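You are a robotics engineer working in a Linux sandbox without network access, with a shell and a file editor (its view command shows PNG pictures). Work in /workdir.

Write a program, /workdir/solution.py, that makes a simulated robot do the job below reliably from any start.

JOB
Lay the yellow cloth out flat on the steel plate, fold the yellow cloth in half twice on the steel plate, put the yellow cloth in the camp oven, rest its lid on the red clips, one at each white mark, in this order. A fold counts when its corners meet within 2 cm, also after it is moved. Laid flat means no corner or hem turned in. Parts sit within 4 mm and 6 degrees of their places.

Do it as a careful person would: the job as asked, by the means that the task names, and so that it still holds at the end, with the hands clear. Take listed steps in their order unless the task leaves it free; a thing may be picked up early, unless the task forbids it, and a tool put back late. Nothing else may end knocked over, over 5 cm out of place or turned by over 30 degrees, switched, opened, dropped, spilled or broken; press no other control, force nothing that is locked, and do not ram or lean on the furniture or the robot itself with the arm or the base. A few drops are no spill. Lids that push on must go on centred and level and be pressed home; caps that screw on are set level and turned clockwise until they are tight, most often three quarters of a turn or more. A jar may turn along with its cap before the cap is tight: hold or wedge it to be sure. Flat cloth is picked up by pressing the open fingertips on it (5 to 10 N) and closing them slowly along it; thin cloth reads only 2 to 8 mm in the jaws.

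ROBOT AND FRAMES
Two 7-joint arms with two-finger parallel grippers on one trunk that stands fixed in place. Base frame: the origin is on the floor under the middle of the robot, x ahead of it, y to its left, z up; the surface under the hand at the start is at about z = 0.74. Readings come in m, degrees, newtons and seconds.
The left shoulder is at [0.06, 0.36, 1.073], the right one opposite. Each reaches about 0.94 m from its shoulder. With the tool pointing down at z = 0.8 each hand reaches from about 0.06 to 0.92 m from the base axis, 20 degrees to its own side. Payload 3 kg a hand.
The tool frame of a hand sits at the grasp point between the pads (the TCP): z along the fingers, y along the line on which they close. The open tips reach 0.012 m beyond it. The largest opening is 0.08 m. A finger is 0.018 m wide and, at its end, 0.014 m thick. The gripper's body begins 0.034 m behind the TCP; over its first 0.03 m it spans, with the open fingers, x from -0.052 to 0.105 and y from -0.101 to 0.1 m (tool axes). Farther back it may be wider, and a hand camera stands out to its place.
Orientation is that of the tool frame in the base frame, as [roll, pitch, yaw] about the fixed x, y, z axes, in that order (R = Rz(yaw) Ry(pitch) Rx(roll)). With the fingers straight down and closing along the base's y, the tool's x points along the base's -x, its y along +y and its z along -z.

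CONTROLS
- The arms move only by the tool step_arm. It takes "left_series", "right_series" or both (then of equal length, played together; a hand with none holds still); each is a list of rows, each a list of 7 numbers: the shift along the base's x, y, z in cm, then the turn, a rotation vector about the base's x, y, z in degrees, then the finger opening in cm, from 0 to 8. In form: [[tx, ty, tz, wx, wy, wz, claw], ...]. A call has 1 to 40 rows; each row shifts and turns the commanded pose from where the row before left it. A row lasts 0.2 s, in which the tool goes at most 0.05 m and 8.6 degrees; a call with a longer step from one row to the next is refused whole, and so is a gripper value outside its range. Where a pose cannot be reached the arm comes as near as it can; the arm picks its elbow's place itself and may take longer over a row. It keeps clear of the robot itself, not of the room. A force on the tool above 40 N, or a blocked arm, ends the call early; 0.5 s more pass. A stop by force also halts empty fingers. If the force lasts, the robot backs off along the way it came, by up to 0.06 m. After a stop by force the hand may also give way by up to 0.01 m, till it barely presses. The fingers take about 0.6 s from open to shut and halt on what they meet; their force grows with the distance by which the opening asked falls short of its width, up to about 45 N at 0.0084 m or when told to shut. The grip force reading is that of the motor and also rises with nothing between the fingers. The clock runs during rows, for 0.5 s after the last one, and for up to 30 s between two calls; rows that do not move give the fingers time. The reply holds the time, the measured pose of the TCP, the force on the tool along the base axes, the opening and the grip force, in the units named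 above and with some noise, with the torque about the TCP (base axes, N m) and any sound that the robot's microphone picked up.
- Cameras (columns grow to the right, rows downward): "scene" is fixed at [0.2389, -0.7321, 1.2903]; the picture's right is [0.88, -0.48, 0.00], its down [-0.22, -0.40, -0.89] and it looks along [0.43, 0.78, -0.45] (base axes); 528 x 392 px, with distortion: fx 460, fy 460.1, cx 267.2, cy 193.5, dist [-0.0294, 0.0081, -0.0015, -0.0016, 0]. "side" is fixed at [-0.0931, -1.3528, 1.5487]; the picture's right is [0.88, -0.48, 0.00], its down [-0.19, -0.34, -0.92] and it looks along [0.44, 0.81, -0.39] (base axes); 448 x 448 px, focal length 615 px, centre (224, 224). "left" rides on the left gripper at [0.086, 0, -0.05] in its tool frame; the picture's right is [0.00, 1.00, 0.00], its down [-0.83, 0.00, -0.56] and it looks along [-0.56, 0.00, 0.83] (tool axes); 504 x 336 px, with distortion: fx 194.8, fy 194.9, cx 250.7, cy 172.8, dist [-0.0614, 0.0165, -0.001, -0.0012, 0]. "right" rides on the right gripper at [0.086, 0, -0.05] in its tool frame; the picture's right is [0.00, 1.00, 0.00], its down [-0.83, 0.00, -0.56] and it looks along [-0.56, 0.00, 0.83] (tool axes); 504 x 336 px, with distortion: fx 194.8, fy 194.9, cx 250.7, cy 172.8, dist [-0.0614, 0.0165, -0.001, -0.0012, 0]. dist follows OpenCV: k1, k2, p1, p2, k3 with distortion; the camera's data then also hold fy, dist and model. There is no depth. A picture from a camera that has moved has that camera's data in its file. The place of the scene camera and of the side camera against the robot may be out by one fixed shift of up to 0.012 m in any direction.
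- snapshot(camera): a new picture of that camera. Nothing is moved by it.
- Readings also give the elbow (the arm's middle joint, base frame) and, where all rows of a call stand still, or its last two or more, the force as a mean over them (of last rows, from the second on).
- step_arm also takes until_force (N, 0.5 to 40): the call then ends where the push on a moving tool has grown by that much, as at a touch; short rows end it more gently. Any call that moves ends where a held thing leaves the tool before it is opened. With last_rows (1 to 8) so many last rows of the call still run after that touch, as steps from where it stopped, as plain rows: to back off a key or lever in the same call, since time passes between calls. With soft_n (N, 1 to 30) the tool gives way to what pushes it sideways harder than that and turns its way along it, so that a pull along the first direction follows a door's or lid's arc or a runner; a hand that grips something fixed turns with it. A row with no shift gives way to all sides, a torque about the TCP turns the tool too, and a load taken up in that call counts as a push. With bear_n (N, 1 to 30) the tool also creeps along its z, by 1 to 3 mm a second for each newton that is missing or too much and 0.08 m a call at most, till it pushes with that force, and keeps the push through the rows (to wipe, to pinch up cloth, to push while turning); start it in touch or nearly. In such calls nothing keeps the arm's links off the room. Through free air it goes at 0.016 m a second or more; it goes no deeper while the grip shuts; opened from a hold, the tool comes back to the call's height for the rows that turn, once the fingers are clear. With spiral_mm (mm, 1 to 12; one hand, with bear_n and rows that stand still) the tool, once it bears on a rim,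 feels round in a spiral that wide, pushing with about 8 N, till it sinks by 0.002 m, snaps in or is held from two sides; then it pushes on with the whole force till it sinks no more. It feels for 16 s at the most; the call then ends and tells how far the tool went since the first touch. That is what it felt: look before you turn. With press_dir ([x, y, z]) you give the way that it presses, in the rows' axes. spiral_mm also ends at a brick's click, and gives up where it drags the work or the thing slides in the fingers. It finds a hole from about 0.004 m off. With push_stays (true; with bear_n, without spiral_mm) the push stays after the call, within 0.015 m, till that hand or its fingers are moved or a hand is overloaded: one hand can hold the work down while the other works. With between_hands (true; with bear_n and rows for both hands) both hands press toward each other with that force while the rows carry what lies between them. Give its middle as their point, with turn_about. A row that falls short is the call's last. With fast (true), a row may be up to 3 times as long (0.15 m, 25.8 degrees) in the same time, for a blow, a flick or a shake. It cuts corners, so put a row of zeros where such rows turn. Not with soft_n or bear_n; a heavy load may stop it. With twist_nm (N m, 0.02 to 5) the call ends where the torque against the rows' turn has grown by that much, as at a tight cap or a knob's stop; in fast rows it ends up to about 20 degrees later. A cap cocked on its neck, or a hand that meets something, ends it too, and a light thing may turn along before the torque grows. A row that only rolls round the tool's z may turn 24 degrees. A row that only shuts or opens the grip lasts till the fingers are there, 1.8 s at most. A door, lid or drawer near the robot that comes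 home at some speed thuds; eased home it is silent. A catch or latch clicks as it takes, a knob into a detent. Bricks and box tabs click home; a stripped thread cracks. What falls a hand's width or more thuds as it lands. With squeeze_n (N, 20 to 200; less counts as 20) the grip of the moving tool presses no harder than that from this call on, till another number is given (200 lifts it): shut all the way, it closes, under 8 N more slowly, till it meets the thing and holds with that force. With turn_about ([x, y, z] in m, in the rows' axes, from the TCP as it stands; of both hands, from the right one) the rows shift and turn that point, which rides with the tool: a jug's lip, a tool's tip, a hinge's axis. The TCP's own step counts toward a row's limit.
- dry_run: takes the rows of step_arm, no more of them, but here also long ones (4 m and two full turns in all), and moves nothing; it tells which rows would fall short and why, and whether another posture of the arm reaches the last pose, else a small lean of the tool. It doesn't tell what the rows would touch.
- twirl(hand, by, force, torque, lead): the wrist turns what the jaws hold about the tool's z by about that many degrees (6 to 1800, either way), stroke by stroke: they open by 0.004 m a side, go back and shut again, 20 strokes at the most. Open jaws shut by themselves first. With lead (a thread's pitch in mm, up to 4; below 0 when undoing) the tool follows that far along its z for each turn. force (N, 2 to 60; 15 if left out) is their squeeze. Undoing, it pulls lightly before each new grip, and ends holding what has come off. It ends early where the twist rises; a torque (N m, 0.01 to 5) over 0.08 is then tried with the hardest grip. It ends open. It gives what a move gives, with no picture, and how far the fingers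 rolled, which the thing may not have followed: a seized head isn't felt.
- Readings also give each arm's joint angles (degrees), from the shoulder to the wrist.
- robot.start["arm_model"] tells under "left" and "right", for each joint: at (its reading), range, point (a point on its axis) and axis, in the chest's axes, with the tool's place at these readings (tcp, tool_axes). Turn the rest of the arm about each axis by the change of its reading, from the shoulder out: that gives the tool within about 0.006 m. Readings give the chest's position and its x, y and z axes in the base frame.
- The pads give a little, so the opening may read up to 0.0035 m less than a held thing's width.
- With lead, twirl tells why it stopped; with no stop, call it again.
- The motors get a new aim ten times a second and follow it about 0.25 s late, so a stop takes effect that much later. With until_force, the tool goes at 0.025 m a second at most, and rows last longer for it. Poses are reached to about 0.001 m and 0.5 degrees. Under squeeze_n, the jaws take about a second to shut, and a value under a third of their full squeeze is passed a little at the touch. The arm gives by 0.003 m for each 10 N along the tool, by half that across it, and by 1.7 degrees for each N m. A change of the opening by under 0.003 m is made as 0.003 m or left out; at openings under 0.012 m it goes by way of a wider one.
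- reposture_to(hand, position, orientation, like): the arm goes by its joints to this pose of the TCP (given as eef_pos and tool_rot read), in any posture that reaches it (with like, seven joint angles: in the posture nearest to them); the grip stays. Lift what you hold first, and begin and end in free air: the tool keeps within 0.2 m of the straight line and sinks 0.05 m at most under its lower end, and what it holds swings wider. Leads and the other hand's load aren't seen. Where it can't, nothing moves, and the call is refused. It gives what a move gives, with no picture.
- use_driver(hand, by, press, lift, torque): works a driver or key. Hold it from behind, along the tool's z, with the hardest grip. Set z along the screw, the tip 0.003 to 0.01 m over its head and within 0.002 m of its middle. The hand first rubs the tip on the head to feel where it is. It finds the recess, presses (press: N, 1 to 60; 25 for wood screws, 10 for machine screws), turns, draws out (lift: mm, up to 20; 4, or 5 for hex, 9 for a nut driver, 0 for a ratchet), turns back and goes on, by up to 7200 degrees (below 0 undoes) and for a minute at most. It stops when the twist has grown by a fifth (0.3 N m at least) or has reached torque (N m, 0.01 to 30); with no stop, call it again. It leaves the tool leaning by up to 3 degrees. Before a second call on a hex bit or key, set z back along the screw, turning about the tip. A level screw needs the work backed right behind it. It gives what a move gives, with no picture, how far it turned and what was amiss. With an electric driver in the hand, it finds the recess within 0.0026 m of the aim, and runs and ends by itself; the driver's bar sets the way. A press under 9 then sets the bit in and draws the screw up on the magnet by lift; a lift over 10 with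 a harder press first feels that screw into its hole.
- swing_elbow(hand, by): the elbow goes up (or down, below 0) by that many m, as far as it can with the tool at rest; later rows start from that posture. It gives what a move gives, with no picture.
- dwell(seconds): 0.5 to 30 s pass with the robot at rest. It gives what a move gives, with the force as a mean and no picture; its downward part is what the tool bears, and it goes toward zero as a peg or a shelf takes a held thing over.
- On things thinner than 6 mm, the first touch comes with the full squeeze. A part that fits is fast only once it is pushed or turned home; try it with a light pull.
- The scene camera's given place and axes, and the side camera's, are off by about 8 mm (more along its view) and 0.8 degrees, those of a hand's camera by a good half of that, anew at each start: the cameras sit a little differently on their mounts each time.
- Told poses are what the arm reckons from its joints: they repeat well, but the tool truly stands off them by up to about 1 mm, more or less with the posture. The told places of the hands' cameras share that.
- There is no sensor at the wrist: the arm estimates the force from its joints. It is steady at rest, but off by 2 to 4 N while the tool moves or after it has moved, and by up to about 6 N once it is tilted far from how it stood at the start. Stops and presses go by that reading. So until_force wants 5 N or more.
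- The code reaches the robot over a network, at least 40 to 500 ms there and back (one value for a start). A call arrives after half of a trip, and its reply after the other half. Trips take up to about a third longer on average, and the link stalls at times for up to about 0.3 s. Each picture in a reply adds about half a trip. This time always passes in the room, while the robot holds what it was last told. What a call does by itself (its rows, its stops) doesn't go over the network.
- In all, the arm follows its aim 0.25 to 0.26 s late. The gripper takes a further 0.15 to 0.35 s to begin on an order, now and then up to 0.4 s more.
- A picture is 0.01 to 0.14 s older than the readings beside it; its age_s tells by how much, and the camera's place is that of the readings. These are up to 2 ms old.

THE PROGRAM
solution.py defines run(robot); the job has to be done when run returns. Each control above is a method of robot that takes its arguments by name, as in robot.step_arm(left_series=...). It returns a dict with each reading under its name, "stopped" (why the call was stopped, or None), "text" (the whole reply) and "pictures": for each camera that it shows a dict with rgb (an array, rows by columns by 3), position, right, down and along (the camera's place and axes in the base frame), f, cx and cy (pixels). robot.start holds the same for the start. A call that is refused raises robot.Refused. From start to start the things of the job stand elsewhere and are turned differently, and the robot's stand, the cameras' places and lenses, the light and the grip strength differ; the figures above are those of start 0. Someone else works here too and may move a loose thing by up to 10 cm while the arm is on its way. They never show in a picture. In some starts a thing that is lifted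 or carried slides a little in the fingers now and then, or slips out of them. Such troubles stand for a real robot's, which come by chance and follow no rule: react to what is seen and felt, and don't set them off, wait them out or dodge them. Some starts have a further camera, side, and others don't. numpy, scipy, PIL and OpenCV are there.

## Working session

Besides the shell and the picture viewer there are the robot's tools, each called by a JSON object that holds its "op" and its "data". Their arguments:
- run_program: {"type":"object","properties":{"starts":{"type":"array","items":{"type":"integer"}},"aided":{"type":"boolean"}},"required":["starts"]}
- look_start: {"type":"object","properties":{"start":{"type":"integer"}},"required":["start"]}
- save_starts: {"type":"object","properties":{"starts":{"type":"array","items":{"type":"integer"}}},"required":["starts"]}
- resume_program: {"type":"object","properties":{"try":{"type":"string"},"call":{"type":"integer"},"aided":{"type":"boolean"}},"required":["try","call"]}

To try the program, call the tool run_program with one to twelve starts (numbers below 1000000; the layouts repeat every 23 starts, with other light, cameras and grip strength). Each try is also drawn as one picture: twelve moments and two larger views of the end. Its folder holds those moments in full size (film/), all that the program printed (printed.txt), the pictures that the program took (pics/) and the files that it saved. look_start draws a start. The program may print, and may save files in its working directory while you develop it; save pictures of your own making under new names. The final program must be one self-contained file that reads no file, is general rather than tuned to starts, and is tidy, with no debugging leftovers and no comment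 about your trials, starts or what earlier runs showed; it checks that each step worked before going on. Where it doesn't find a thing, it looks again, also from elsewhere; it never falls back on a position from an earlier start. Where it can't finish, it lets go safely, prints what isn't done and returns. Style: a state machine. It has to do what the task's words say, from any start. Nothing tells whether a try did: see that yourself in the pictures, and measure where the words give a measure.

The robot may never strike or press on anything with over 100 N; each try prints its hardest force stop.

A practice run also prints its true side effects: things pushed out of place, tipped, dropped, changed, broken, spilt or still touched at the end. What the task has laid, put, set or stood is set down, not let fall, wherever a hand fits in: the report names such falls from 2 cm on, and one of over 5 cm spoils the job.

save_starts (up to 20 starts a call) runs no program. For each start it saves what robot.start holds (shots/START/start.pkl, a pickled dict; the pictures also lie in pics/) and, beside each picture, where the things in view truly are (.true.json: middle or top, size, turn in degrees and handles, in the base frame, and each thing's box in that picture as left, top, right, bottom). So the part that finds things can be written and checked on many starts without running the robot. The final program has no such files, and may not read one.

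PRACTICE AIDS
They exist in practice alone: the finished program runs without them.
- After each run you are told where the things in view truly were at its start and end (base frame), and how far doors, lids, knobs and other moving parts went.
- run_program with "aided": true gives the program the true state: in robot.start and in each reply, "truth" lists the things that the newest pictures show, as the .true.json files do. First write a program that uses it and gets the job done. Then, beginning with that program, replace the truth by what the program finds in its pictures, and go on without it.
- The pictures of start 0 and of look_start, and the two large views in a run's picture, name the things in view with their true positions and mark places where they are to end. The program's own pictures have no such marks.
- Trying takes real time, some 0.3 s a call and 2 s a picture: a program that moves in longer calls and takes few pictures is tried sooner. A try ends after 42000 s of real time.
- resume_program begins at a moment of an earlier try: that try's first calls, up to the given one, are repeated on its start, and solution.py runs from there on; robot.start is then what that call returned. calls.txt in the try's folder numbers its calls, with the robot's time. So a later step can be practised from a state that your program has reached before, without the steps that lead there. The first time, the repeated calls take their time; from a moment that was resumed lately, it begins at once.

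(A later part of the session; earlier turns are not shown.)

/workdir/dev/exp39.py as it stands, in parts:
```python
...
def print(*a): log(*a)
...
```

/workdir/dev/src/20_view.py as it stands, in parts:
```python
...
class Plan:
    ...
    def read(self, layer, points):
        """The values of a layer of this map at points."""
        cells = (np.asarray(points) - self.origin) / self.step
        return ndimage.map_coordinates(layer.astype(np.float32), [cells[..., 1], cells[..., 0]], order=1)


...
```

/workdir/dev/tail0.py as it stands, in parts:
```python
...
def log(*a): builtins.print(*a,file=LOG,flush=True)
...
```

View /tmp/c.png

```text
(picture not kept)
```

```bash
cd /workdir/dev; cat > queue.txt <<'EOF'
dict(run='134_start201',ov=0.026,dv=0.035,way=[(-180,80),(-110,55),(-40,3),(-5,-20),(33,-26)])
EOF
python3 - <<'EOF'
import re
for s,pat in ((205,'set_clip: a hand'),(206,'take_clip: the clip'),(208,'take_clip: the clip'),(210,'set_clip: a hand')):
    L=open('/workdir/runs/134_start%d/log.txt'%s).read().split('\n')
    i=[k for k,l in enumerate(L) if l.startswith(pat)][0]
    K=[l for l in L[:i] if re.match(r'^(  \d+\.\d|look|clip|mark)',l)]
    print('==',s); print('\n'.join(re.sub(r'\(\d+ -?\d+ \d+\)\(.*','',l)[:150] for l in K[-(13 if s!=208 else 9):]))
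EOF
```

```text
== 205
  655.6 r(599 -290 808) q54/-116/29 y177 w18.2 F(-2 -0 -1)  
  657.1 r(599 -290 880) q61/-100/24 y177 w18.2 F(-2 -1 -0)  
  658.7 r(705 -276 980) q68/-74/34 y177 w18.2 F(-3 -1 0)  
  662.4 r(702 -258 990) q26/-34/15 y181 w18.2 F(-4 -0 1)  
  665.6 r(688 -236 986) q70/-74/35 y180 w18.2 F(-3 -0 0)  
  666.9 r(688 -236 987) q70/-74/35 y180 w18.2 F(-3 0 -1)  
look 40 check_clips right 666.9 
  668.4 r(698 -234 986) q69/-74/36 y180 w18.2 F(-4 1 -0)  
  672.8 r(839 -193 911) q46/-35/30 y222 w18.2 F(-3 -1 1)  
  674.0 r(840 -192 878) q44/-36/27 y222 w18.2 F(-3 0 -1)  
look 41 set_clip right 674.0 
mark 42 r-0.2 t-1.2
  676.0 r(883 -156 866) q44/-35/35 y222 w0.0 F(-4 0 0)  stopped in row 4 (right hand): the held thing left the tool; the commanded pose is now the mea
== 206
  714.1 r(548 -129 857) q61/-101/35 y180 w80.0 F(-1 0 -0)  
look 60 take_clip right 714.1 
  715.5 r(548 -129 880) q65/-97/34 y180 w80.0 F(-0 0 -2)  
  716.9 r(647 -81 980) q69/-77/44 y180 w80.0 F(1 0 -1)  
  720.6 r(794 -265 914) q5/-24/13 y180 w80.0 F(0 0 -2)  
  721.8 r(795 -265 857) q2/-27/8 y180 w80.0 F(0 0 -2)  
look 61 take_clip right 721.8 
  723.0 r(795 -266 879) q4/-27/10 y180 w80.0 F(1 0 -2)  
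  724.2 r(754 -271 980) q8/-22/15 y180 w32.0 F(0 1 -2)  
  726.3 r(702 -258 990) q25/-34/15 y181 w32.0 F(1 0 -3)  
  730.2 r(683 -134 913) q65/-80/29 y214 w32.0 F(-1 2 1)  
  731.6 r(684 -135 813) q54/-95/24 y213 w32.0 F(2 1 -1)  
look 62 take_clip right 731.6 
== 208
look 62 take_clip right 994.5 
  996.8 r(563 -234 809) q56/-116/32 y178 w31.8 F(0 0 2)  
look 63 take_clip right 996.8 
  998.1 r(562 -233 809) q56/-117/33 y178 w31.8 F(0 0 1)  
look 64 take_clip right 998.1 
  999.5 r(562 -234 809) q57/-116/33 y178 w31.8 F(-0 0 2)  
look 65 take_clip right 999.5 
  1001.0 r(563 -234 809) q56/-116/33 y178 w31.8 F(-1 -0 2)  
look 66 take_clip right 1001.0 
== 210
  743.7 r(601 -340 789) q49/-121/23 y181 w32.3 F(2 -1 -2)  
  744.7 r(601 -340 788) q49/-120/23 y181 w32.3 F(2 -2 -1)  
  746.0 r(601 -340 780) q49/-122/24 y181 w32.3 F(1 -1 -0) {'until_force': 12} 
  747.8 r(601 -340 781) q50/-122/25 y181 w17.8 F(1 -2 -1)  
  749.7 r(600 -340 810) q51/-117/22 y181 w17.8 F(2 -2 -2)  
  750.8 r(600 -339 881) q56/-100/16 y181 w17.8 F(2 -1 -3)  
  752.5 r(710 -335 980) q65/-68/28 y181 w17.8 F(2 -3 -3)  
  755.7 r(702 -258 990) q26/-34/15 y181 w17.8 F(1 -1 -3)  
  758.8 r(693 -194 990) q69/-74/38 y180 w17.8 F(3 -2 -2)  
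  759.9 r(693 -194 990) q69/-74/37 y180 w17.8 F(3 1 -1)  
look 41 check_clips right 759.9 
  761.2 r(693 -194 990) q69/-74/37 y180 w17.8 F(3 1 -1)  
  766.1 r(854 -222 913) q-5/-27/33 y155 w0.0 F(2 -0 -2)  stopped in row 3 (right hand): the held thing left the tool; the commanded pose is now the me
```

{"op": "resume_program", "data": {"try": "134_start201", "call": 377, "aided": true}}

```text
start 201: the program ran to its end; ended at 672 s after 43 calls; force stops 0; side effects: none; picture: runs/137_start201/film.png
truly, at the start (base frame, m): yellow cloth middle [0.676, 0.537, 0.759], its own corners [[0.672, 0.545, 0.741], [0.682, 0.451, 0.746], [0.697, 0.455, 0.763], [0.602, 0.611, 0.741]], 29% lying open; steel plate top [0.765, 0.085, 0.74], turned -90.0 degrees; oven top [0.828, -0.233, 0.766], turned -83.0 degrees; camp oven middle [0.828, -0.233, 0.786], turned -83.0 degrees; rim clip middle [0.603, -0.116, 0.76], turned -84.0 degrees; rim clip middle [0.609, -0.17, 0.76], turned -84.0 degrees; rim clip middle [0.615, -0.223, 0.76], turned -84.0 degrees; rim clip middle [0.621, -0.277, 0.76], turned -84.0 degrees; rim clip middle [0.627, -0.331, 0.76], turned -84.0 degrees; camp oven lid middle [0.952, 0.46, 0.766], turned -106.0 degrees; clip board middle [0.615, -0.223, 0.752], turned -84.0 degrees
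truly, at the end (base frame, m): yellow cloth middle [0.791, -0.248, 0.771], its own corners [[0.763, -0.335, 0.77], [0.769, -0.337, 0.769], [0.764, -0.339, 0.767], [0.757, -0.324, 0.781]], 27% lying open; steel plate top [0.765, 0.085, 0.74], turned -90.0 degrees; oven top [0.798, -0.241, 0.766], turned -102.0 degrees; camp oven middle [0.798, -0.241, 0.786], turned -102.0 degrees; rim clip middle [0.603, -0.116, 0.76], turned -84.0 degrees; rim clip middle [0.609, -0.17, 0.76], turned -84.0 degrees; rim clip middle [0.615, -0.223, 0.76], turned -84.0 degrees; rim clip middle [0.621, -0.277, 0.76], turned -84.0 degrees; rim clip middle [0.627, -0.331, 0.76], turned -84.0 degrees; camp oven lid middle [0.952, 0.46, 0.766], turned -106.0 degrees; clip board middle [0.615, -0.223, 0.752], turned -84.0 degrees; care kit board middle [0.965, -0.355, 0.594], turned -90.0 degrees
off[17] (-21 69 2) (-21 65 -1) (-19 73 -4) (-17 69 12) w4.3[27] [23] [20] [24] [21] [20] end[22] 0.27 0.787 (4 -9)
```

```bash
cd /workdir/dev; cat > slips.py <<'EOF'
import re,glob,sys,numpy as np
tot={}
for f in sorted(glob.glob('/workdir/runs/*/log.txt')):
    if int(f.split('/')[3][:3])<int(sys.argv[1]): continue
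    hold={}
    for l in open(f):
        m=re.match(r'  (\d+\.\d) ',l)
        if not m: continue
        t=float(m.group(1))
        for h,p,w in re.findall(r'([lr])\(([-\d ]+)\) q\S+ y\S+ w(\S+)',l):
            p=np.array(p.split(),float); w=float(w); kind='clip' if 17<w<19.6 and h=='r' and p[1]<-50 else 'lid' if 9<w<13.5 and p[0]>600 and p[2]>770 else None
            H=hold.get(h)
            if H and (kind==H['k']): H['d']+=np.linalg.norm(p-H['p']); H['p']=p; H['w'].append(w); H['t1']=t; continue
            if H:
                lost='left the tool' in l and w<8
                if H['d']>40: T=tot.setdefault((f.split('/')[3],H['k']),[0,0,0]); T[0]+=1; T[1]+=H['d']; T[2]+=lost
                if lost: print(f.split('/')[3],H['k'],'held %.0fs'%(t-H['t']),'%.0fmm'%(H['d']+np.linalg.norm(p-H['p'])),'at',p,'w',H['w'][0],H['w'][-1])
                hold[h]=None
            if kind: hold[h]=dict(k=kind,t=t,t1=t,d=0,p=p,w=[w])
for k in ('clip','lid'):
    V=[v for (r,kk),v in tot.items() if kk==k]; print(k,len(V),'runs',np.sum(V,0).round())
EOF
python3 slips.py 40; grep -E "^(look|clip|mark|take_clip|set_clip|  [67][0-9][0-9]\.)" ../runs/134_start206/log.txt | sed -E 's/\([0-9]+ -?[0-9]+ [0-9]+\)\(.*//' | awk '/look 5[3-9]/{p=1} p' | head -42 | cut -c1-110
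```

```text
055_start101 lid held 4s 143mm at [751. 196. 801.] w 11.8 11.8
055_start110 lid held 2s 75mm at [675. 100. 858.] w 11.8 11.8
068_start3 clip held 273s 6043mm at [ 617. -385.  982.] w 18.3 18.6
068_start5 clip held 51s 1241mm at [ 682. -292.  986.] w 18.2 18.2
134_start205 clip held 22s 562mm at [ 883. -156.  866.] w 18.6 18.2
134_start206 clip held 4s 253mm at [ 704. -276.  980.] w 17.9 17.9
134_start208 lid held 3s 84mm at [708.  54. 866.] w 11.5 11.5
134_start210 clip held 18s 571mm at [ 854. -222.  913.] w 17.8 17.8
134_start210 clip held 18s 509mm at [ 854. -221.  914.] w 17.8 17.8
134_start210 clip held 2s 30mm at [ 598. -232.  811.] w 17.8 17.8
134_start210 clip held 11s 359mm at [ 692. -193.  990.] w 17.8 17.8
clip 23 runs [9.8000e+01 6.0057e+04 7.0000e+00]
lid 12 runs [  23. 8623.    0.]
look 53 set_clip right 653.0 
mark -103 r-1.5 t-1.2
  654.6 r(782 -395 870) q-16/-18/67 y77 w17.9 F(1 0 -2)  
  657.4 r(782 -394 847) q-15/-18/66 y77 w17.9 F(2 -3 -2) {'until_force': 8} stopped in row 11 (right hand): th
  658.6 r(782 -394 847) q-15/-18/66 y77 w32.0 F(2 -3 -2)  
  659.8 r(782 -394 877) q-15/-18/68 y77 w32.0 F(0 -2 -4)  
  660.8 r(791 -355 880) q-14/-17/72 y77 w32.0 F(-0 -0 -3)  
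look 54 set_clip right 660.8 
  662.2 r(760 -355 980) q-15/-19/76 y76 w79.6 F(1 -1 -1)  
  665.7 r(702 -258 990) q25/-34/15 y181 w79.6 F(1 1 -1)  
  669.3 r(548 -156 914) q72/-90/29 y180 w79.6 F(1 1 -2)  
  670.5 r(548 -157 858) q63/-104/34 y180 w79.6 F(-0 0 -2)  
look 55 take_clip right 670.5 
  672.7 r(548 -128 812) q57/-109/40 y178 w31.6 F(0 -0 -2)  
look 56 take_clip right 672.7 
clip [-0.5  0.2] -1.4 [19.5 12.1]
  673.8 r(588 -129 810) q55/-108/40 y179 w31.6 F(-1 0 -1)  
  675.0 r(588 -129 788) q53/-112/40 y179 w31.6 F(1 1 -1)  
  676.2 r(588 -128 780) q52/-113/40 y179 w31.6 F(0 -0 0) {'until_force': 12} 
  677.8 r(588 -128 780) q52/-113/40 y179 w17.9 F(0 -0 1)  
  679.6 r(588 -129 810) q55/-109/40 y179 w17.9 F(0 0 -3)  
  680.6 r(588 -128 881) q63/-96/38 y179 w17.9 F(-0 2 -1)  
  681.8 r(656 -99 979) q69/-78/44 y179 w17.9 F(-0 2 -1)  
  685.2 r(702 -258 990) q26/-34/15 y181 w17.9 F(-0 1 -0)  
  687.9 r(705 -280 990) q70/-73/34 y180 w17.9 F(-0 1 0)  
  688.9 r(704 -281 989) q70/-73/34 y180 w17.9 F(0 2 -2)  
look 57 check_clips right 688.9 
  689.9 r(705 -280 988) q70/-73/34 y180 w17.9 F(1 0 -1)  
  694.5 r(747 -129 914) q-6/-30/61 y113 w17.9 F(0 -1 -1)  
  695.5 r(745 -130 878) q-6/-30/58 y113 w17.9 F(2 -2 -3)  
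look 58 set_clip right 695.5 
mark 113 r0.9 t-0.4
  696.9 r(757 -153 870) q-7/-31/56 y113 w17.9 F(1 -1 -1)  
  697.7 r(757 -153 870) q-7/-31/57 y113 w17.9 F(1 -1 -2)  
  698.5 r(757 -153 869) q-7/-31/56 y113 w17.9 F(1 -1 -2)  
  701.3 r(756 -152 846) q-7/-31/55 y113 w17.9 F(1 -2 -2) {'until_force': 8} stopped in row 11 (right hand): th
  702.5 r(757 -153 846) q-7/-31/55 y113 w32.0 F(0 -2 -2)  
  703.7 r(756 -153 877) q-6/-31/57 y113 w32.0 F(2 -1 -2)  
  704.7 r(741 -116 880) q-5/-30/59 y113 w32.0 F(1 -2 -2)  
look 59 set_clip right 704.7 
  706.1 r(719 -124 980) q-5/-30/65 y113 w80.0 F(2 0 -3)  
  709.5 r(702 -259 990) q24/-33/15 y181 w80.0 F(1 1 -2)  
```

```bash
cd /workdir/dev; wc src/*.py; cat src/80_job.py
```

```text
  104   410  3081 src/10_base.py
  119   742  5838 src/20_view.py
  108   611  4992 src/30_plate.py
  236  1502 12333 src/40_cloth.py
  165  1018  7656 src/50_oven.py
  168   902  8018 src/60_arms.py
  366  2428 20890 src/70_laundry.py
  196  1186  9945 src/75_fitter.py
  469  2474 22597 src/80_job.py
 1931 11273 95350 total
# ---------------------------------------------------------------- the job

# Poses (x, y, z, yaw, lean) from which each hand looks over the table, with its camera turned to several sides
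SURVEY = {'left': [(0.66, 0.40, 1.00, 0, -10), (0.70, 0.12, 0.96, 0, -20), (0.72, 0.10, 0.92, -90, 0), (0.74, 0.24, 0.97, -179, -20)],
          'right': [(0.66, -0.22, 1.00, 0, -10), (0.68, 0.03, 0.96, 0, -10), (0.70, 0.05, 0.92, 90, 0), (0.66, -0.02, 0.97, 179, -25)]}
# Places (u, v) beside the plate over which a hand searches its own half of the table
VANTAGES = ((0.08, 0.35), (-0.05, 0.47), (0.12, 0.15), (-0.08, 0.2), (0.0, 0.0))
HANDY = 0.755                   # the oven's distance from the right shoulder at which all of its rim is in easy reach
FLAT_HOME = (-0.012, 0.03)      # the flat cloth's place on the plate
IRON_HOME = (-0.052, 0.055)     # and where the left hand reaches all of its corners
TURNTABLE = (-0.04, 0.045)      # and where it can be turned right round
STEPS = ('lay the cloth out flat', 'fold it once', 'fold it again', 'put it in the oven', 'set the clips', 'rest the lid on them')
# How often a state may be entered, if not the usual number of times
USUAL_LIMIT = 10
LIMITS = dict(survey=3, find_things=6, inspect=90, spread=50, smooth=30, hang=15, check_corners=20, iron=15,
              offer_end=20, offer=20, check_clips=30, take_clip=12, set_clip=14)
MOST_KNOCKS = 6                 # unforeseen stops by force after which the job is given up


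class Job:
    """The state machine. Each state is a method that does one thing and returns the next state."""

    def __init__(self, robot):
        self.arms = Arms(robot)
        self.plate = self.laundry = self.fitter = self.views = None
        self.done = 0               # how many of the STEPS
        self.visits = Counter()
        self.cloth = self.box = self.cloth_place = self.strip = self.stack_v = None
        self.last_lay = None        # how the cloth came to lie: 'drawn', 'out', 'smoothed', 'curled' or 'folded'
        self.hem_yaw = None         # the way inward from an edge that is known to be a hem and no crease
        self.misses = self.slides = self.draws = 0
        self.raised, self.ironed = [], Counter()
        self.oven = self.oven_start = self.rail = self.lid_place = None
        self.grip = self.mark = None

    def run(self):
        state = self.survey
        while state and self.visits[state.__name__] < LIMITS.get(state.__name__, USUAL_LIMIT) and self.arms.knocks < MOST_KNOCKS:
            self.visits[state.__name__] += 1
            try:
                TAG[0] = state.__name__
                state = state()
            except Trouble as trouble:
                LOGFAIL(state)
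                print(f'{state.__name__}: {trouble}')
                state = self.recovery(state)
        self.finish()

    def recovery(self, state):
        """The state from which to go on after trouble in this one."""
        if self.laundry is None:
            return self.survey
        if state == self.find_things:
            return state
        if self.done < 4:
            self.laundry.put_down()
            return self.offer if state == self.stow and self.visits['stow'] % 3 else self.inspect
        if self.done < 5:
            return self.check_clips
        return self.rescue_lid

    def finish(self):
        if self.laundry:
            with suppress(Trouble):
                if self.done < 4:
                    self.laundry.put_down()
                self.arms.rise(HANDS, self.plate.z + 0.19)
                self.arms.move({hand: self.laundry.aside(hand) for hand in HANDS})
        print('Not done: ' + ', '.join(STEPS[self.done:]) if self.done < len(STEPS) else 'The job is done.')

    # ---- finding things

    def tour(self):
        """Views of the table from both hands."""
        arms, views = self.arms, {hand: [] for hand in HANDS}
        arms.rise(HANDS, SURFACE_Z + 0.15)
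        park = {hand: Pose(np.array([0.55, 0.05 + 0.3 * SIDE[hand], 1.0]), tool(0), 8) for hand in HANDS}
        (arms.travel if self.plate else arms.move)(park)
        for hand in HANDS[::-1]:
            for x, y, z, yaw, lean in SURVEY[hand]:
                arms.move({hand: Pose((x, y, z), tool(yaw, lean))}, {hand: Pose()})
                views[hand].append(arms.look(hand))
            arms.move({hand: park[hand]})
        return views

    def search(self, see, hands, last):
        """What see(hand, place) finds at its last known place, or else from one vantage after another."""
        tries = [] if last is None else [(min(hands, key=lambda hand: length(last - SHOULDER[hand])), last)]
        for hand, place in tries + [(hand, self.plate.point(u, v * SIDE[hand])) for hand in hands for u, v in VANTAGES]:
            other = HANDS[hand == 'left']
            if length(self.arms.tcp(other) - self.laundry.aside(other).place) > 0.03:
                self.arms.rise((other,), self.plate.z + 0.19)
                self.arms.move({other: self.laundry.aside(other)})
            with suppress(Trouble):
                return see(hand, place)
        raise Trouble('it is not to be found')

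    def see_oven(self, back=0.055):
        last = self.oven
        self.oven, view = self.search(lambda _, place: self.fitter.see_oven(place, last and last.yaw, back), ('right',), last and last.centre)
        return view

    def spot_cloth(self, views):
        sights = []
        for view in views['left'] + views['right']:
            with suppress(Trouble):
                sights.append(Cloth(view, self.plate.point(0.08, 0), 0.62, self.plate))
        if not sights:
            raise Trouble('the cloth is not on the table')
        self.cloth_place = max(sights, key=lambda cloth: (cloth.whole, cloth.area)).centre

    def spot_rail(self, views):
        """Where the clips stand on their rail."""
        z = self.plate.z + RAIL_TOP + CLIP_BACK
        clips = max((find_clips(view, self.plate.centre, 0.6, z) for view in views['right']), key=len)
        clips = [clip for clip in clips if not self.oven or length(clip.place - self.oven.centre) > RIM + 0.03]
        if not clips:
            raise Trouble('no clip is in sight')
        self.rail = np.median([clip.place for clip in clips], 0)
        return clips

    def survey(self):
        views = self.tour()
        self.arms.mounts, plate = calibrate(views, find_plate(views['left'] + views['right']))
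        plate.brink = find_brink(views['left'] + views['right'], plate)
        self.plate, self.views = plate, views
        self.laundry, self.fitter = Laundry(self.arms, plate), Fitter(self.arms, plate)
        return self.find_things

    def find_things(self):
        views, self.views = self.views or self.tour(), None
        self.spot_cloth(views)
        self.see_oven()
        self.laundry.obstacles = [(self.oven.centre, RIM + 0.025)] + [(clip.place, 0.035) for clip in self.spot_rail(views)]
        return self.inspect

    # ---- the cloth

    def inspect(self):
        """Look at the cloth and choose what it needs next."""
        plate, laundry = self.plate, self.laundry
        try:
            self.cloth = laundry.see(self.cloth_place)
            if not self.cloth.whole:
                self.cloth = laundry.see(self.cloth.centre)
        except Unseen:
            return self.find_things
        self.box = box = self.cloth.box()
        on_plate = np.abs(plate.local(self.cloth.centre)).max() < plate.half.min() - 0.02
        self.cloth_place = None if on_plate else self.cloth.centre
        LOGBOX(self)
        if self.done >= 2 and self.cloth.overhangs:
            return self.draw_in
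        if self.done >= 2 and box.fits(CLOTH / 2 + 0.003, CLOTH / 2 + 0.003, 0.013, 0.013) and box.size.sum() < CLOTH + 0.0115:
            self.done = 3
            return self.draw_oven if self.oven_start is None else self.offer
        if self.done >= 2 and box.size.max() < 0.65 * CLOTH:
            return self.reopen
        lengthwise = int(box.size[0] > box.size[1])
        if self.done in (1, 2) and box.fits(CLOTH, CLOTH / 2, 0.017, np.roll((0.016, 0.01, 0.01, 0.016), -lengthwise)):
            self.done = 2
            return self.offer_end if lengthwise else self.turn_strip
        self.done, share = 0, self.cloth.area / CLOTH ** 2
        if not on_plate:
            return self.hang
        if self.last_lay != 'curled' and box.fits(CLOTH, CLOTH, 0.0125, 0.025):
            home = length(box.centre - plate.point(*FLAT_HOME)) < 0.02 and abs(wrap(box.yaw - plate.yaw, 90)) < 5
            return self.check_corners if home else self.smooth
        if self.last_lay == 'out' and share > 0.85:
            return self.smooth
        return self.unfold if self.last_lay in ('drawn', 'out') and share < 0.57 else self.spread

    def hang(self):
        """Draw the cloth out by one point."""
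        def fit(grip):
            u = self.plate.local(grip[0])[0]
            return length(grip[0] - SHOULDER['left']) < PLUMB_REACH and u > self.plate.brink + 0.03

        grips = sorted(self.cloth.single_grips(), key=fit, reverse=True)
        self.last_lay, self.hem_yaw, self.slides, self.draws, self.misses = None, None, 0, 0, self.misses + 1
        OUT.append('h')
        self.laundry.hang_by_one(*grips[(self.misses - 1) % len(grips)])
        self.misses, self.cloth_place = 0, None
        return self.inspect

    def unfold(self):
        """Lift the top layer by its middle, so that a doubled cloth falls open."""
        self.last_lay, self.slides, self.draws = None, 0, 0
        OUT.append('unfold')
        self.laundry.hang_by_one(self.cloth.centre, unit(self.plate.yaw))
        return self.inspect

    def reopen(self):
        """Take a badly folded cloth by the open end of its top layer and draw it out."""
        laundry, grips = self.laundry, self.box.near_grips()
        self.done, self.last_lay, self.slides, self.draws = 0, None, 0, 0
        OUT.append('R%d' % VAR['re'])
        if VAR['re'] == 0:
            spacing = laundry.take_hem(grips)
            laundry.draw_over_edge(spacing, grips.overhang(spacing))
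        else:
            laundry.hang_by_one(grips.points[2 - VAR['re']], unit(grips.yaw))
        self.hem_yaw = self.plate.yaw + 90
        return self.inspect

    def spread(self):
        """Take the best hem with both hands and spread the cloth from it; if need be, first slide that hem toward the robot.

        A flap that runs across the held hem stays as it is, so a whole hem is best; and a
        hem at the side is preferred where the near one has brought no gain.
        """
        laundry, cloth = self.laundry, self.cloth
        stuck = not self.slides and (self.last_lay == 'smoothed' or self.draws >= 2)

        def askew(grips):
            return wrap(self.plate.yaw - 15 - grips.yaw)

        def worth(grips):
            known = self.hem_yaw is not None and abs(wrap(grips.yaw - self.hem_yaw)) < 40
            return (grips.worth + 0.12 * grips.whole + 0.2 * known + 0.085 * (stuck and 50 < abs(askew(grips)) < 130)
                    + 0.03 * laundry.can_take(grips) - (0.0006 if self.slides else 0.00025) * abs(askew(grips)))

        grips = max((grips for grips in cloth.hem_grips() if self.slides < 4 or laundry.can_take(grips)), key=worth, default=None)
        if grips is None:
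            return self.hang
        if not laundry.can_take(grips):
            way = laundry.way_to_take(cloth, grips) if abs(askew(grips)) < 65 else None
            shift, turn = way or (self.plate.point(*TURNTABLE) - cloth.centre, askew(grips))
            self.slides += 1
            OUT.append('s%.0f' % turn)
            self.hem_yaw = self.hem_yaw and self.hem_yaw + turn
            laundry.slide(cloth.centre, cloth.centre + shift, turn)
            return self.inspect
        last, self.last_lay, self.hem_yaw, self.slides, self.ironed = self.last_lay, None, None, 0, Counter()
        spacing = laundry.take_hem(grips)
        if last not in ('smoothed', 'curled') and spacing > (0.125 if last == 'drawn' else 0.155):
            laundry.lay_out(spacing, grips.overhang(spacing))
            self.last_lay, self.draws = 'out', 0
        else:
            laundry.draw_over_edge(spacing, grips.overhang(spacing))
            self.last_lay, self.draws = 'drawn', self.draws + 1
        OUT.append(self.last_lay[0] + '%.0f' % (1000 * spacing))
        return self.inspect

    def smooth(self):
        """Slide the cloth to its place on the plate; going away from the robot, this also turns out what is tucked under."""
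        plate, box = self.plate, self.box
        u = max(FLAT_HOME[0], plate.local(box.centre)[0] + 0.045) if self.last_lay == 'out' else FLAT_HOME[0]
        goal, turn = plate.point(u, FLAT_HOME[1]), wrap(plate.yaw - box.yaw, 90)
        lead = 0.025 * unit(heading(goal - box.centre))
        self.last_lay = 'smoothed'
        OUT.append('sm')
        self.laundry.slide(box.centre + lead, goal + spin(UP, turn)[:2, :2] @ lead, turn)
        return self.inspect

    def check_corners(self):
        """The cloth is flat if no corner stands up or is turned in."""
        heights, gaps = self.laundry.corner_heights(self.box), self.box.corner_gaps
        LOGEARS(self, heights, gaps)
        self.raised = [k for k in range(4) if (heights[k] > 0.009 or gaps[k] > 0.007) and not self.ironed[k]
                       or heights[k] > 0.014 and self.ironed[k] < 2]
        if self.raised:
            return self.iron
        if heights.max() > 0.016 or gaps.max() > 0.0095:
            self.last_lay = 'curled'
            return self.spread
        self.done = 1
        return self.fold_once

    def iron(self):
        box = self.box
        if any(length(box.corner(k) - SHOULDER['left']) > 0.86 for k in self.raised):
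            goal = self.plate.point(*IRON_HOME)
            self.laundry.slide(box.centre, goal, 0)
            box.centre = goal
        for k in self.raised:
            self.ironed[k] += 1
            self.laundry.iron(box.corner(k), box.diagonal(k))
        return self.inspect

    def fold_once(self):
        self.last_lay = 'folded'
        self.laundry.fold_square(self.box)
        return self.inspect

    def turn_strip(self):
        """Turn the cloth, folded once, so that one end of this strip points to the robot."""
        OUT.append('t')
        self.laundry.slide(self.box.centre, self.plate.point(TURNTABLE[0], STRIP_LANE), self.plate.yaw - 90 - self.box.yaw)
        return self.inspect

    def draw_in(self):
        """Slide the folded cloth away from the table's edge."""
        OUT.append('in')
        self.laundry.slide(self.cloth.centre, self.cloth.centre + 0.05 * unit(self.plate.yaw), 0)
        return self.inspect

    def offer_end(self):
        """Slide the strip till its end stands out a little over the table's edge."""
        plate, box = self.plate, self.box
        u, v = plate.local(box.centre)
        overhang, turn = plate.brink + CLOTH - u - box.size[0] / 2, box.yaw - plate.yaw
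        if abs(overhang - STRIP_END) < 0.0035 and abs(turn) < 1.5 and abs(v - STRIP_LANE) < 0.012:
            self.strip = overhang, v - np.radians(turn) * (u - plate.brink), turn
            LOGSTRIP(self)
            return self.fold_again
        OUT.append('o')
        self.laundry.slide(box.centre, plate.point(u + overhang - STRIP_END, STRIP_LANE), -turn)
        self.box = self.laundry.see().box()
        return self.offer_end

    def fold_again(self):
        self.laundry.take_end(*self.strip)
        self.laundry.fold_strip(self.strip[1])
        return self.inspect

    def offer(self):
        """Push the folded cloth back till its open end stands out over the table's edge."""
        plate, depth = self.plate, self.box.size[0]
        overhang = 0.028 + 0.006 * (self.visits['stow'] % 3)
        cloth = self.cloth or self.laundry.see()
        self.cloth = None
        outline = plate.local(cloth.outline)
        self.stack_v = (outline[:, 1].min() + outline[:, 1].max()) / 2
        crease = np.percentile(outline[:, 0], 88) - BLUR
        if crease < plate.brink - overhang + depth + 0.006:
            return self.stow
        self.laundry.push_back(crease, self.stack_v, plate.brink - overhang + depth)
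        return self.offer

    def stow(self):
        self.laundry.take_overhang(self.stack_v - 0.01)
        self.laundry.lay_in(self.oven)
        return self.check_stowed

    def check_stowed(self):
        view = self.see_oven(back=0)
        self.cloth = Cloth(view, self.oven.centre, 0.16, self.plate, self.plate.z + OVEN_FLOOR + 0.003)
        self.box = self.cloth.box()
        LOGBOX(self)
        self.done = 4
        return self.check_clips

    # ---- the oven and the clips

    def draw_oven(self):
        """Draw the oven a little toward the right arm, if the far marks are not in easy reach."""
        self.see_oven()
        oven, arm = self.oven, self.oven.centre - SHOULDER['right']
        turn = np.clip(wrap(heading(arm) + 34 - oven.yaw, 72), -20, 0)
        shift = np.clip(max(length(arm) - HANDY, 0.1 * np.radians(-turn)), 0, max(0.04, length(arm) - HANDY - 0.02))
        self.oven_start = oven
        if shift > 0.008:
            self.fitter.draw_oven(oven, -shift * unit(heading(arm)), turn)
            self.oven = Oven(oven.centre - shift * unit(heading(arm)), oven.yaw + turn)
            self.see_oven()
        return self.inspect if self.done < 4 else self.check_clips

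    def check_clips(self):
        """Look which marks still lack a clip, and choose the farthest."""
        view = self.see_oven()
        oven = self.oven
        seen = find_clips(view, oven.centre, RIM + 0.03, self.plate.z + RIM_TOP + CLIP_BACK)
        bare = [mark for mark in oven.marks if all(length(clip.place - ring(oven.centre, RIM, mark)) > 0.02 for clip in seen)]
        if not bare:
            self.done = 5
            return self.fetch_lid
        self.mark = max(bare, key=lambda mark: unit(mark)[0])
        if self.arms.holds('right'):
            return self.set_clip
        return self.draw_oven if length(oven.centre - SHOULDER['right']) > HANDY + 0.035 else self.take_clip

    def take_clip(self):
        z = self.plate.z + RAIL_TOP

        def see(hand, place):
            view = self.fitter.look_down(hand, place, z + 0.175, opening=8)
            return self.spot_rail({hand: [view]})

        clips = self.search(see, ('right',), self.rail)
        clip = min(clips, key=lambda clip: clip.place[1])
        toward = wrap(clip.yaw + 90, 180)
        self.grip = self.fitter.take_clip(clip, z, toward)
        return self.check_clips

    def set_clip(self):
        fitter, seat, toward = self.fitter, self.plate.z + RIM_TOP, self.fitter.facing(self.oven, self.mark)
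        place = fitter.see_mark(self.oven, self.mark)
        for _ in range(3):
            fitter.set_clip(place, seat, toward, self.grip)
            clip = fitter.see_clip(Clip(place, self.mark + 90, CLIP), seat + CLIP_BACK, toward)
            OUT[-1] += '/%.1f' % (1000 * length(clip.place - place))
            if length(clip.place - place) < 0.003:
                return self.take_clip if self.visits['set_clip'] < 5 else self.check_clips
            self.grip = fitter.take_clip(clip, seat, toward)
        raise Trouble('the clip does not stay at its mark')

    # ---- the lid

    def handover(self):
        """A free place on the plate that both hands reach."""
        def cost(place):
            crowding = max(0.0, RIM + LID + 0.04 - length(place - self.oven.centre))
            return 10 * crowding + 10 * max(0.0, length(place - SHOULDER['right']) - PLUMB_REACH + 0.01) + length(place - self.plate.centre)

        return min((self.plate.point(u, v) for u, v in product(np.arange(-0.15, 0, 0.01), np.arange(-0.03, 0.12, 0.01))), key=cost)

    def fetch_lid(self):
        """Bring the lid within reach of the right hand."""
        fitter, z = self.fitter, self.plate.z
        lid = self.search(lambda hand, place: fitter.see_lid(hand, place, z), HANDS, self.lid_place)
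        self.lid_place, goal = lid.centre, self.handover()
        if length(lid.centre - SHOULDER['right']) < PLUMB_REACH + 0.005:
            return self.rest_lid
        if length(lid.centre - SHOULDER['left']) > PLUMB_REACH + 0.005:
            self.lid_place = next(p for p in np.linspace(lid.centre, goal, 50) if length(p - SHOULDER['left']) < PLUMB_REACH - 0.008)
            fitter.draw_lid(lid, self.lid_place)
            return self.fetch_lid
        self.move_lid('left', lid, Lid(goal, self.plate.yaw + 90, z))
        return self.rest_lid

    def move_lid(self, hand, lid, goal):
        try:
            self.fitter.take_lid(hand, lid)
            short = self.fitter.carry_lid(hand, goal)
            OUT.append('dz%.0f' % (1000 * short))
            if abs(short) > 0.0045:
                raise Trouble('the lid does not come down on its seat')
        finally:
            self.lid_place = self.arms.tcp(hand)[:2]
        self.fitter.leave_lid(hand)

    def rest_lid(self):
        self.see_oven(back=0)
        lid = self.fitter.see_lid('right', self.lid_place, self.plate.z)
        if length(lid.centre - SHOULDER['right']) > PLUMB_REACH + 0.005:
            return self.fetch_lid
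        self.move_lid('right', lid, Lid(self.oven.centre, self.oven.yaw, self.plate.z + LID_SEAT))
        return self.check_lid

    def check_lid(self):
        seat = Lid(self.oven.centre, self.oven.yaw, self.plate.z + LID_SEAT)
        lid = self.fitter.see_lid('right', seat.centre, seat.z)
        LOGLID(self, lid, seat)
        if length(lid.centre - seat.centre) > 0.003 or abs(wrap(lid.yaw - seat.yaw, 180)) > 4:
            self.move_lid('right', lid, seat)
            return self.check_lid
        self.done = 6
        return None

    def rescue_lid(self):
        """After trouble with the lid: set it down on the plate, wherever it is, and check the clips again."""
        arms, fitter, z = self.arms, self.fitter, self.plate.z
        free = Lid(self.handover(), self.plate.yaw + 90, z)
        for hand in HANDS:
            if arms.holds(hand):
                fitter.carry_lid(hand, free)
                fitter.leave_lid(hand)
                self.lid_place = free.centre
        arms.work(HANDS, [5, 5])
        arms.rise(HANDS, z + 0.19)
        if self.lid_place is not None and length(self.lid_place - self.oven.centre) < RIM / 2:
            self.move_lid('right', fitter.see_lid('right', self.lid_place, z + LID_SEAT + 0.004), free)
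        self.done = 4
        return self.check_clips


def run(robot):
    Job(robot).run()
```

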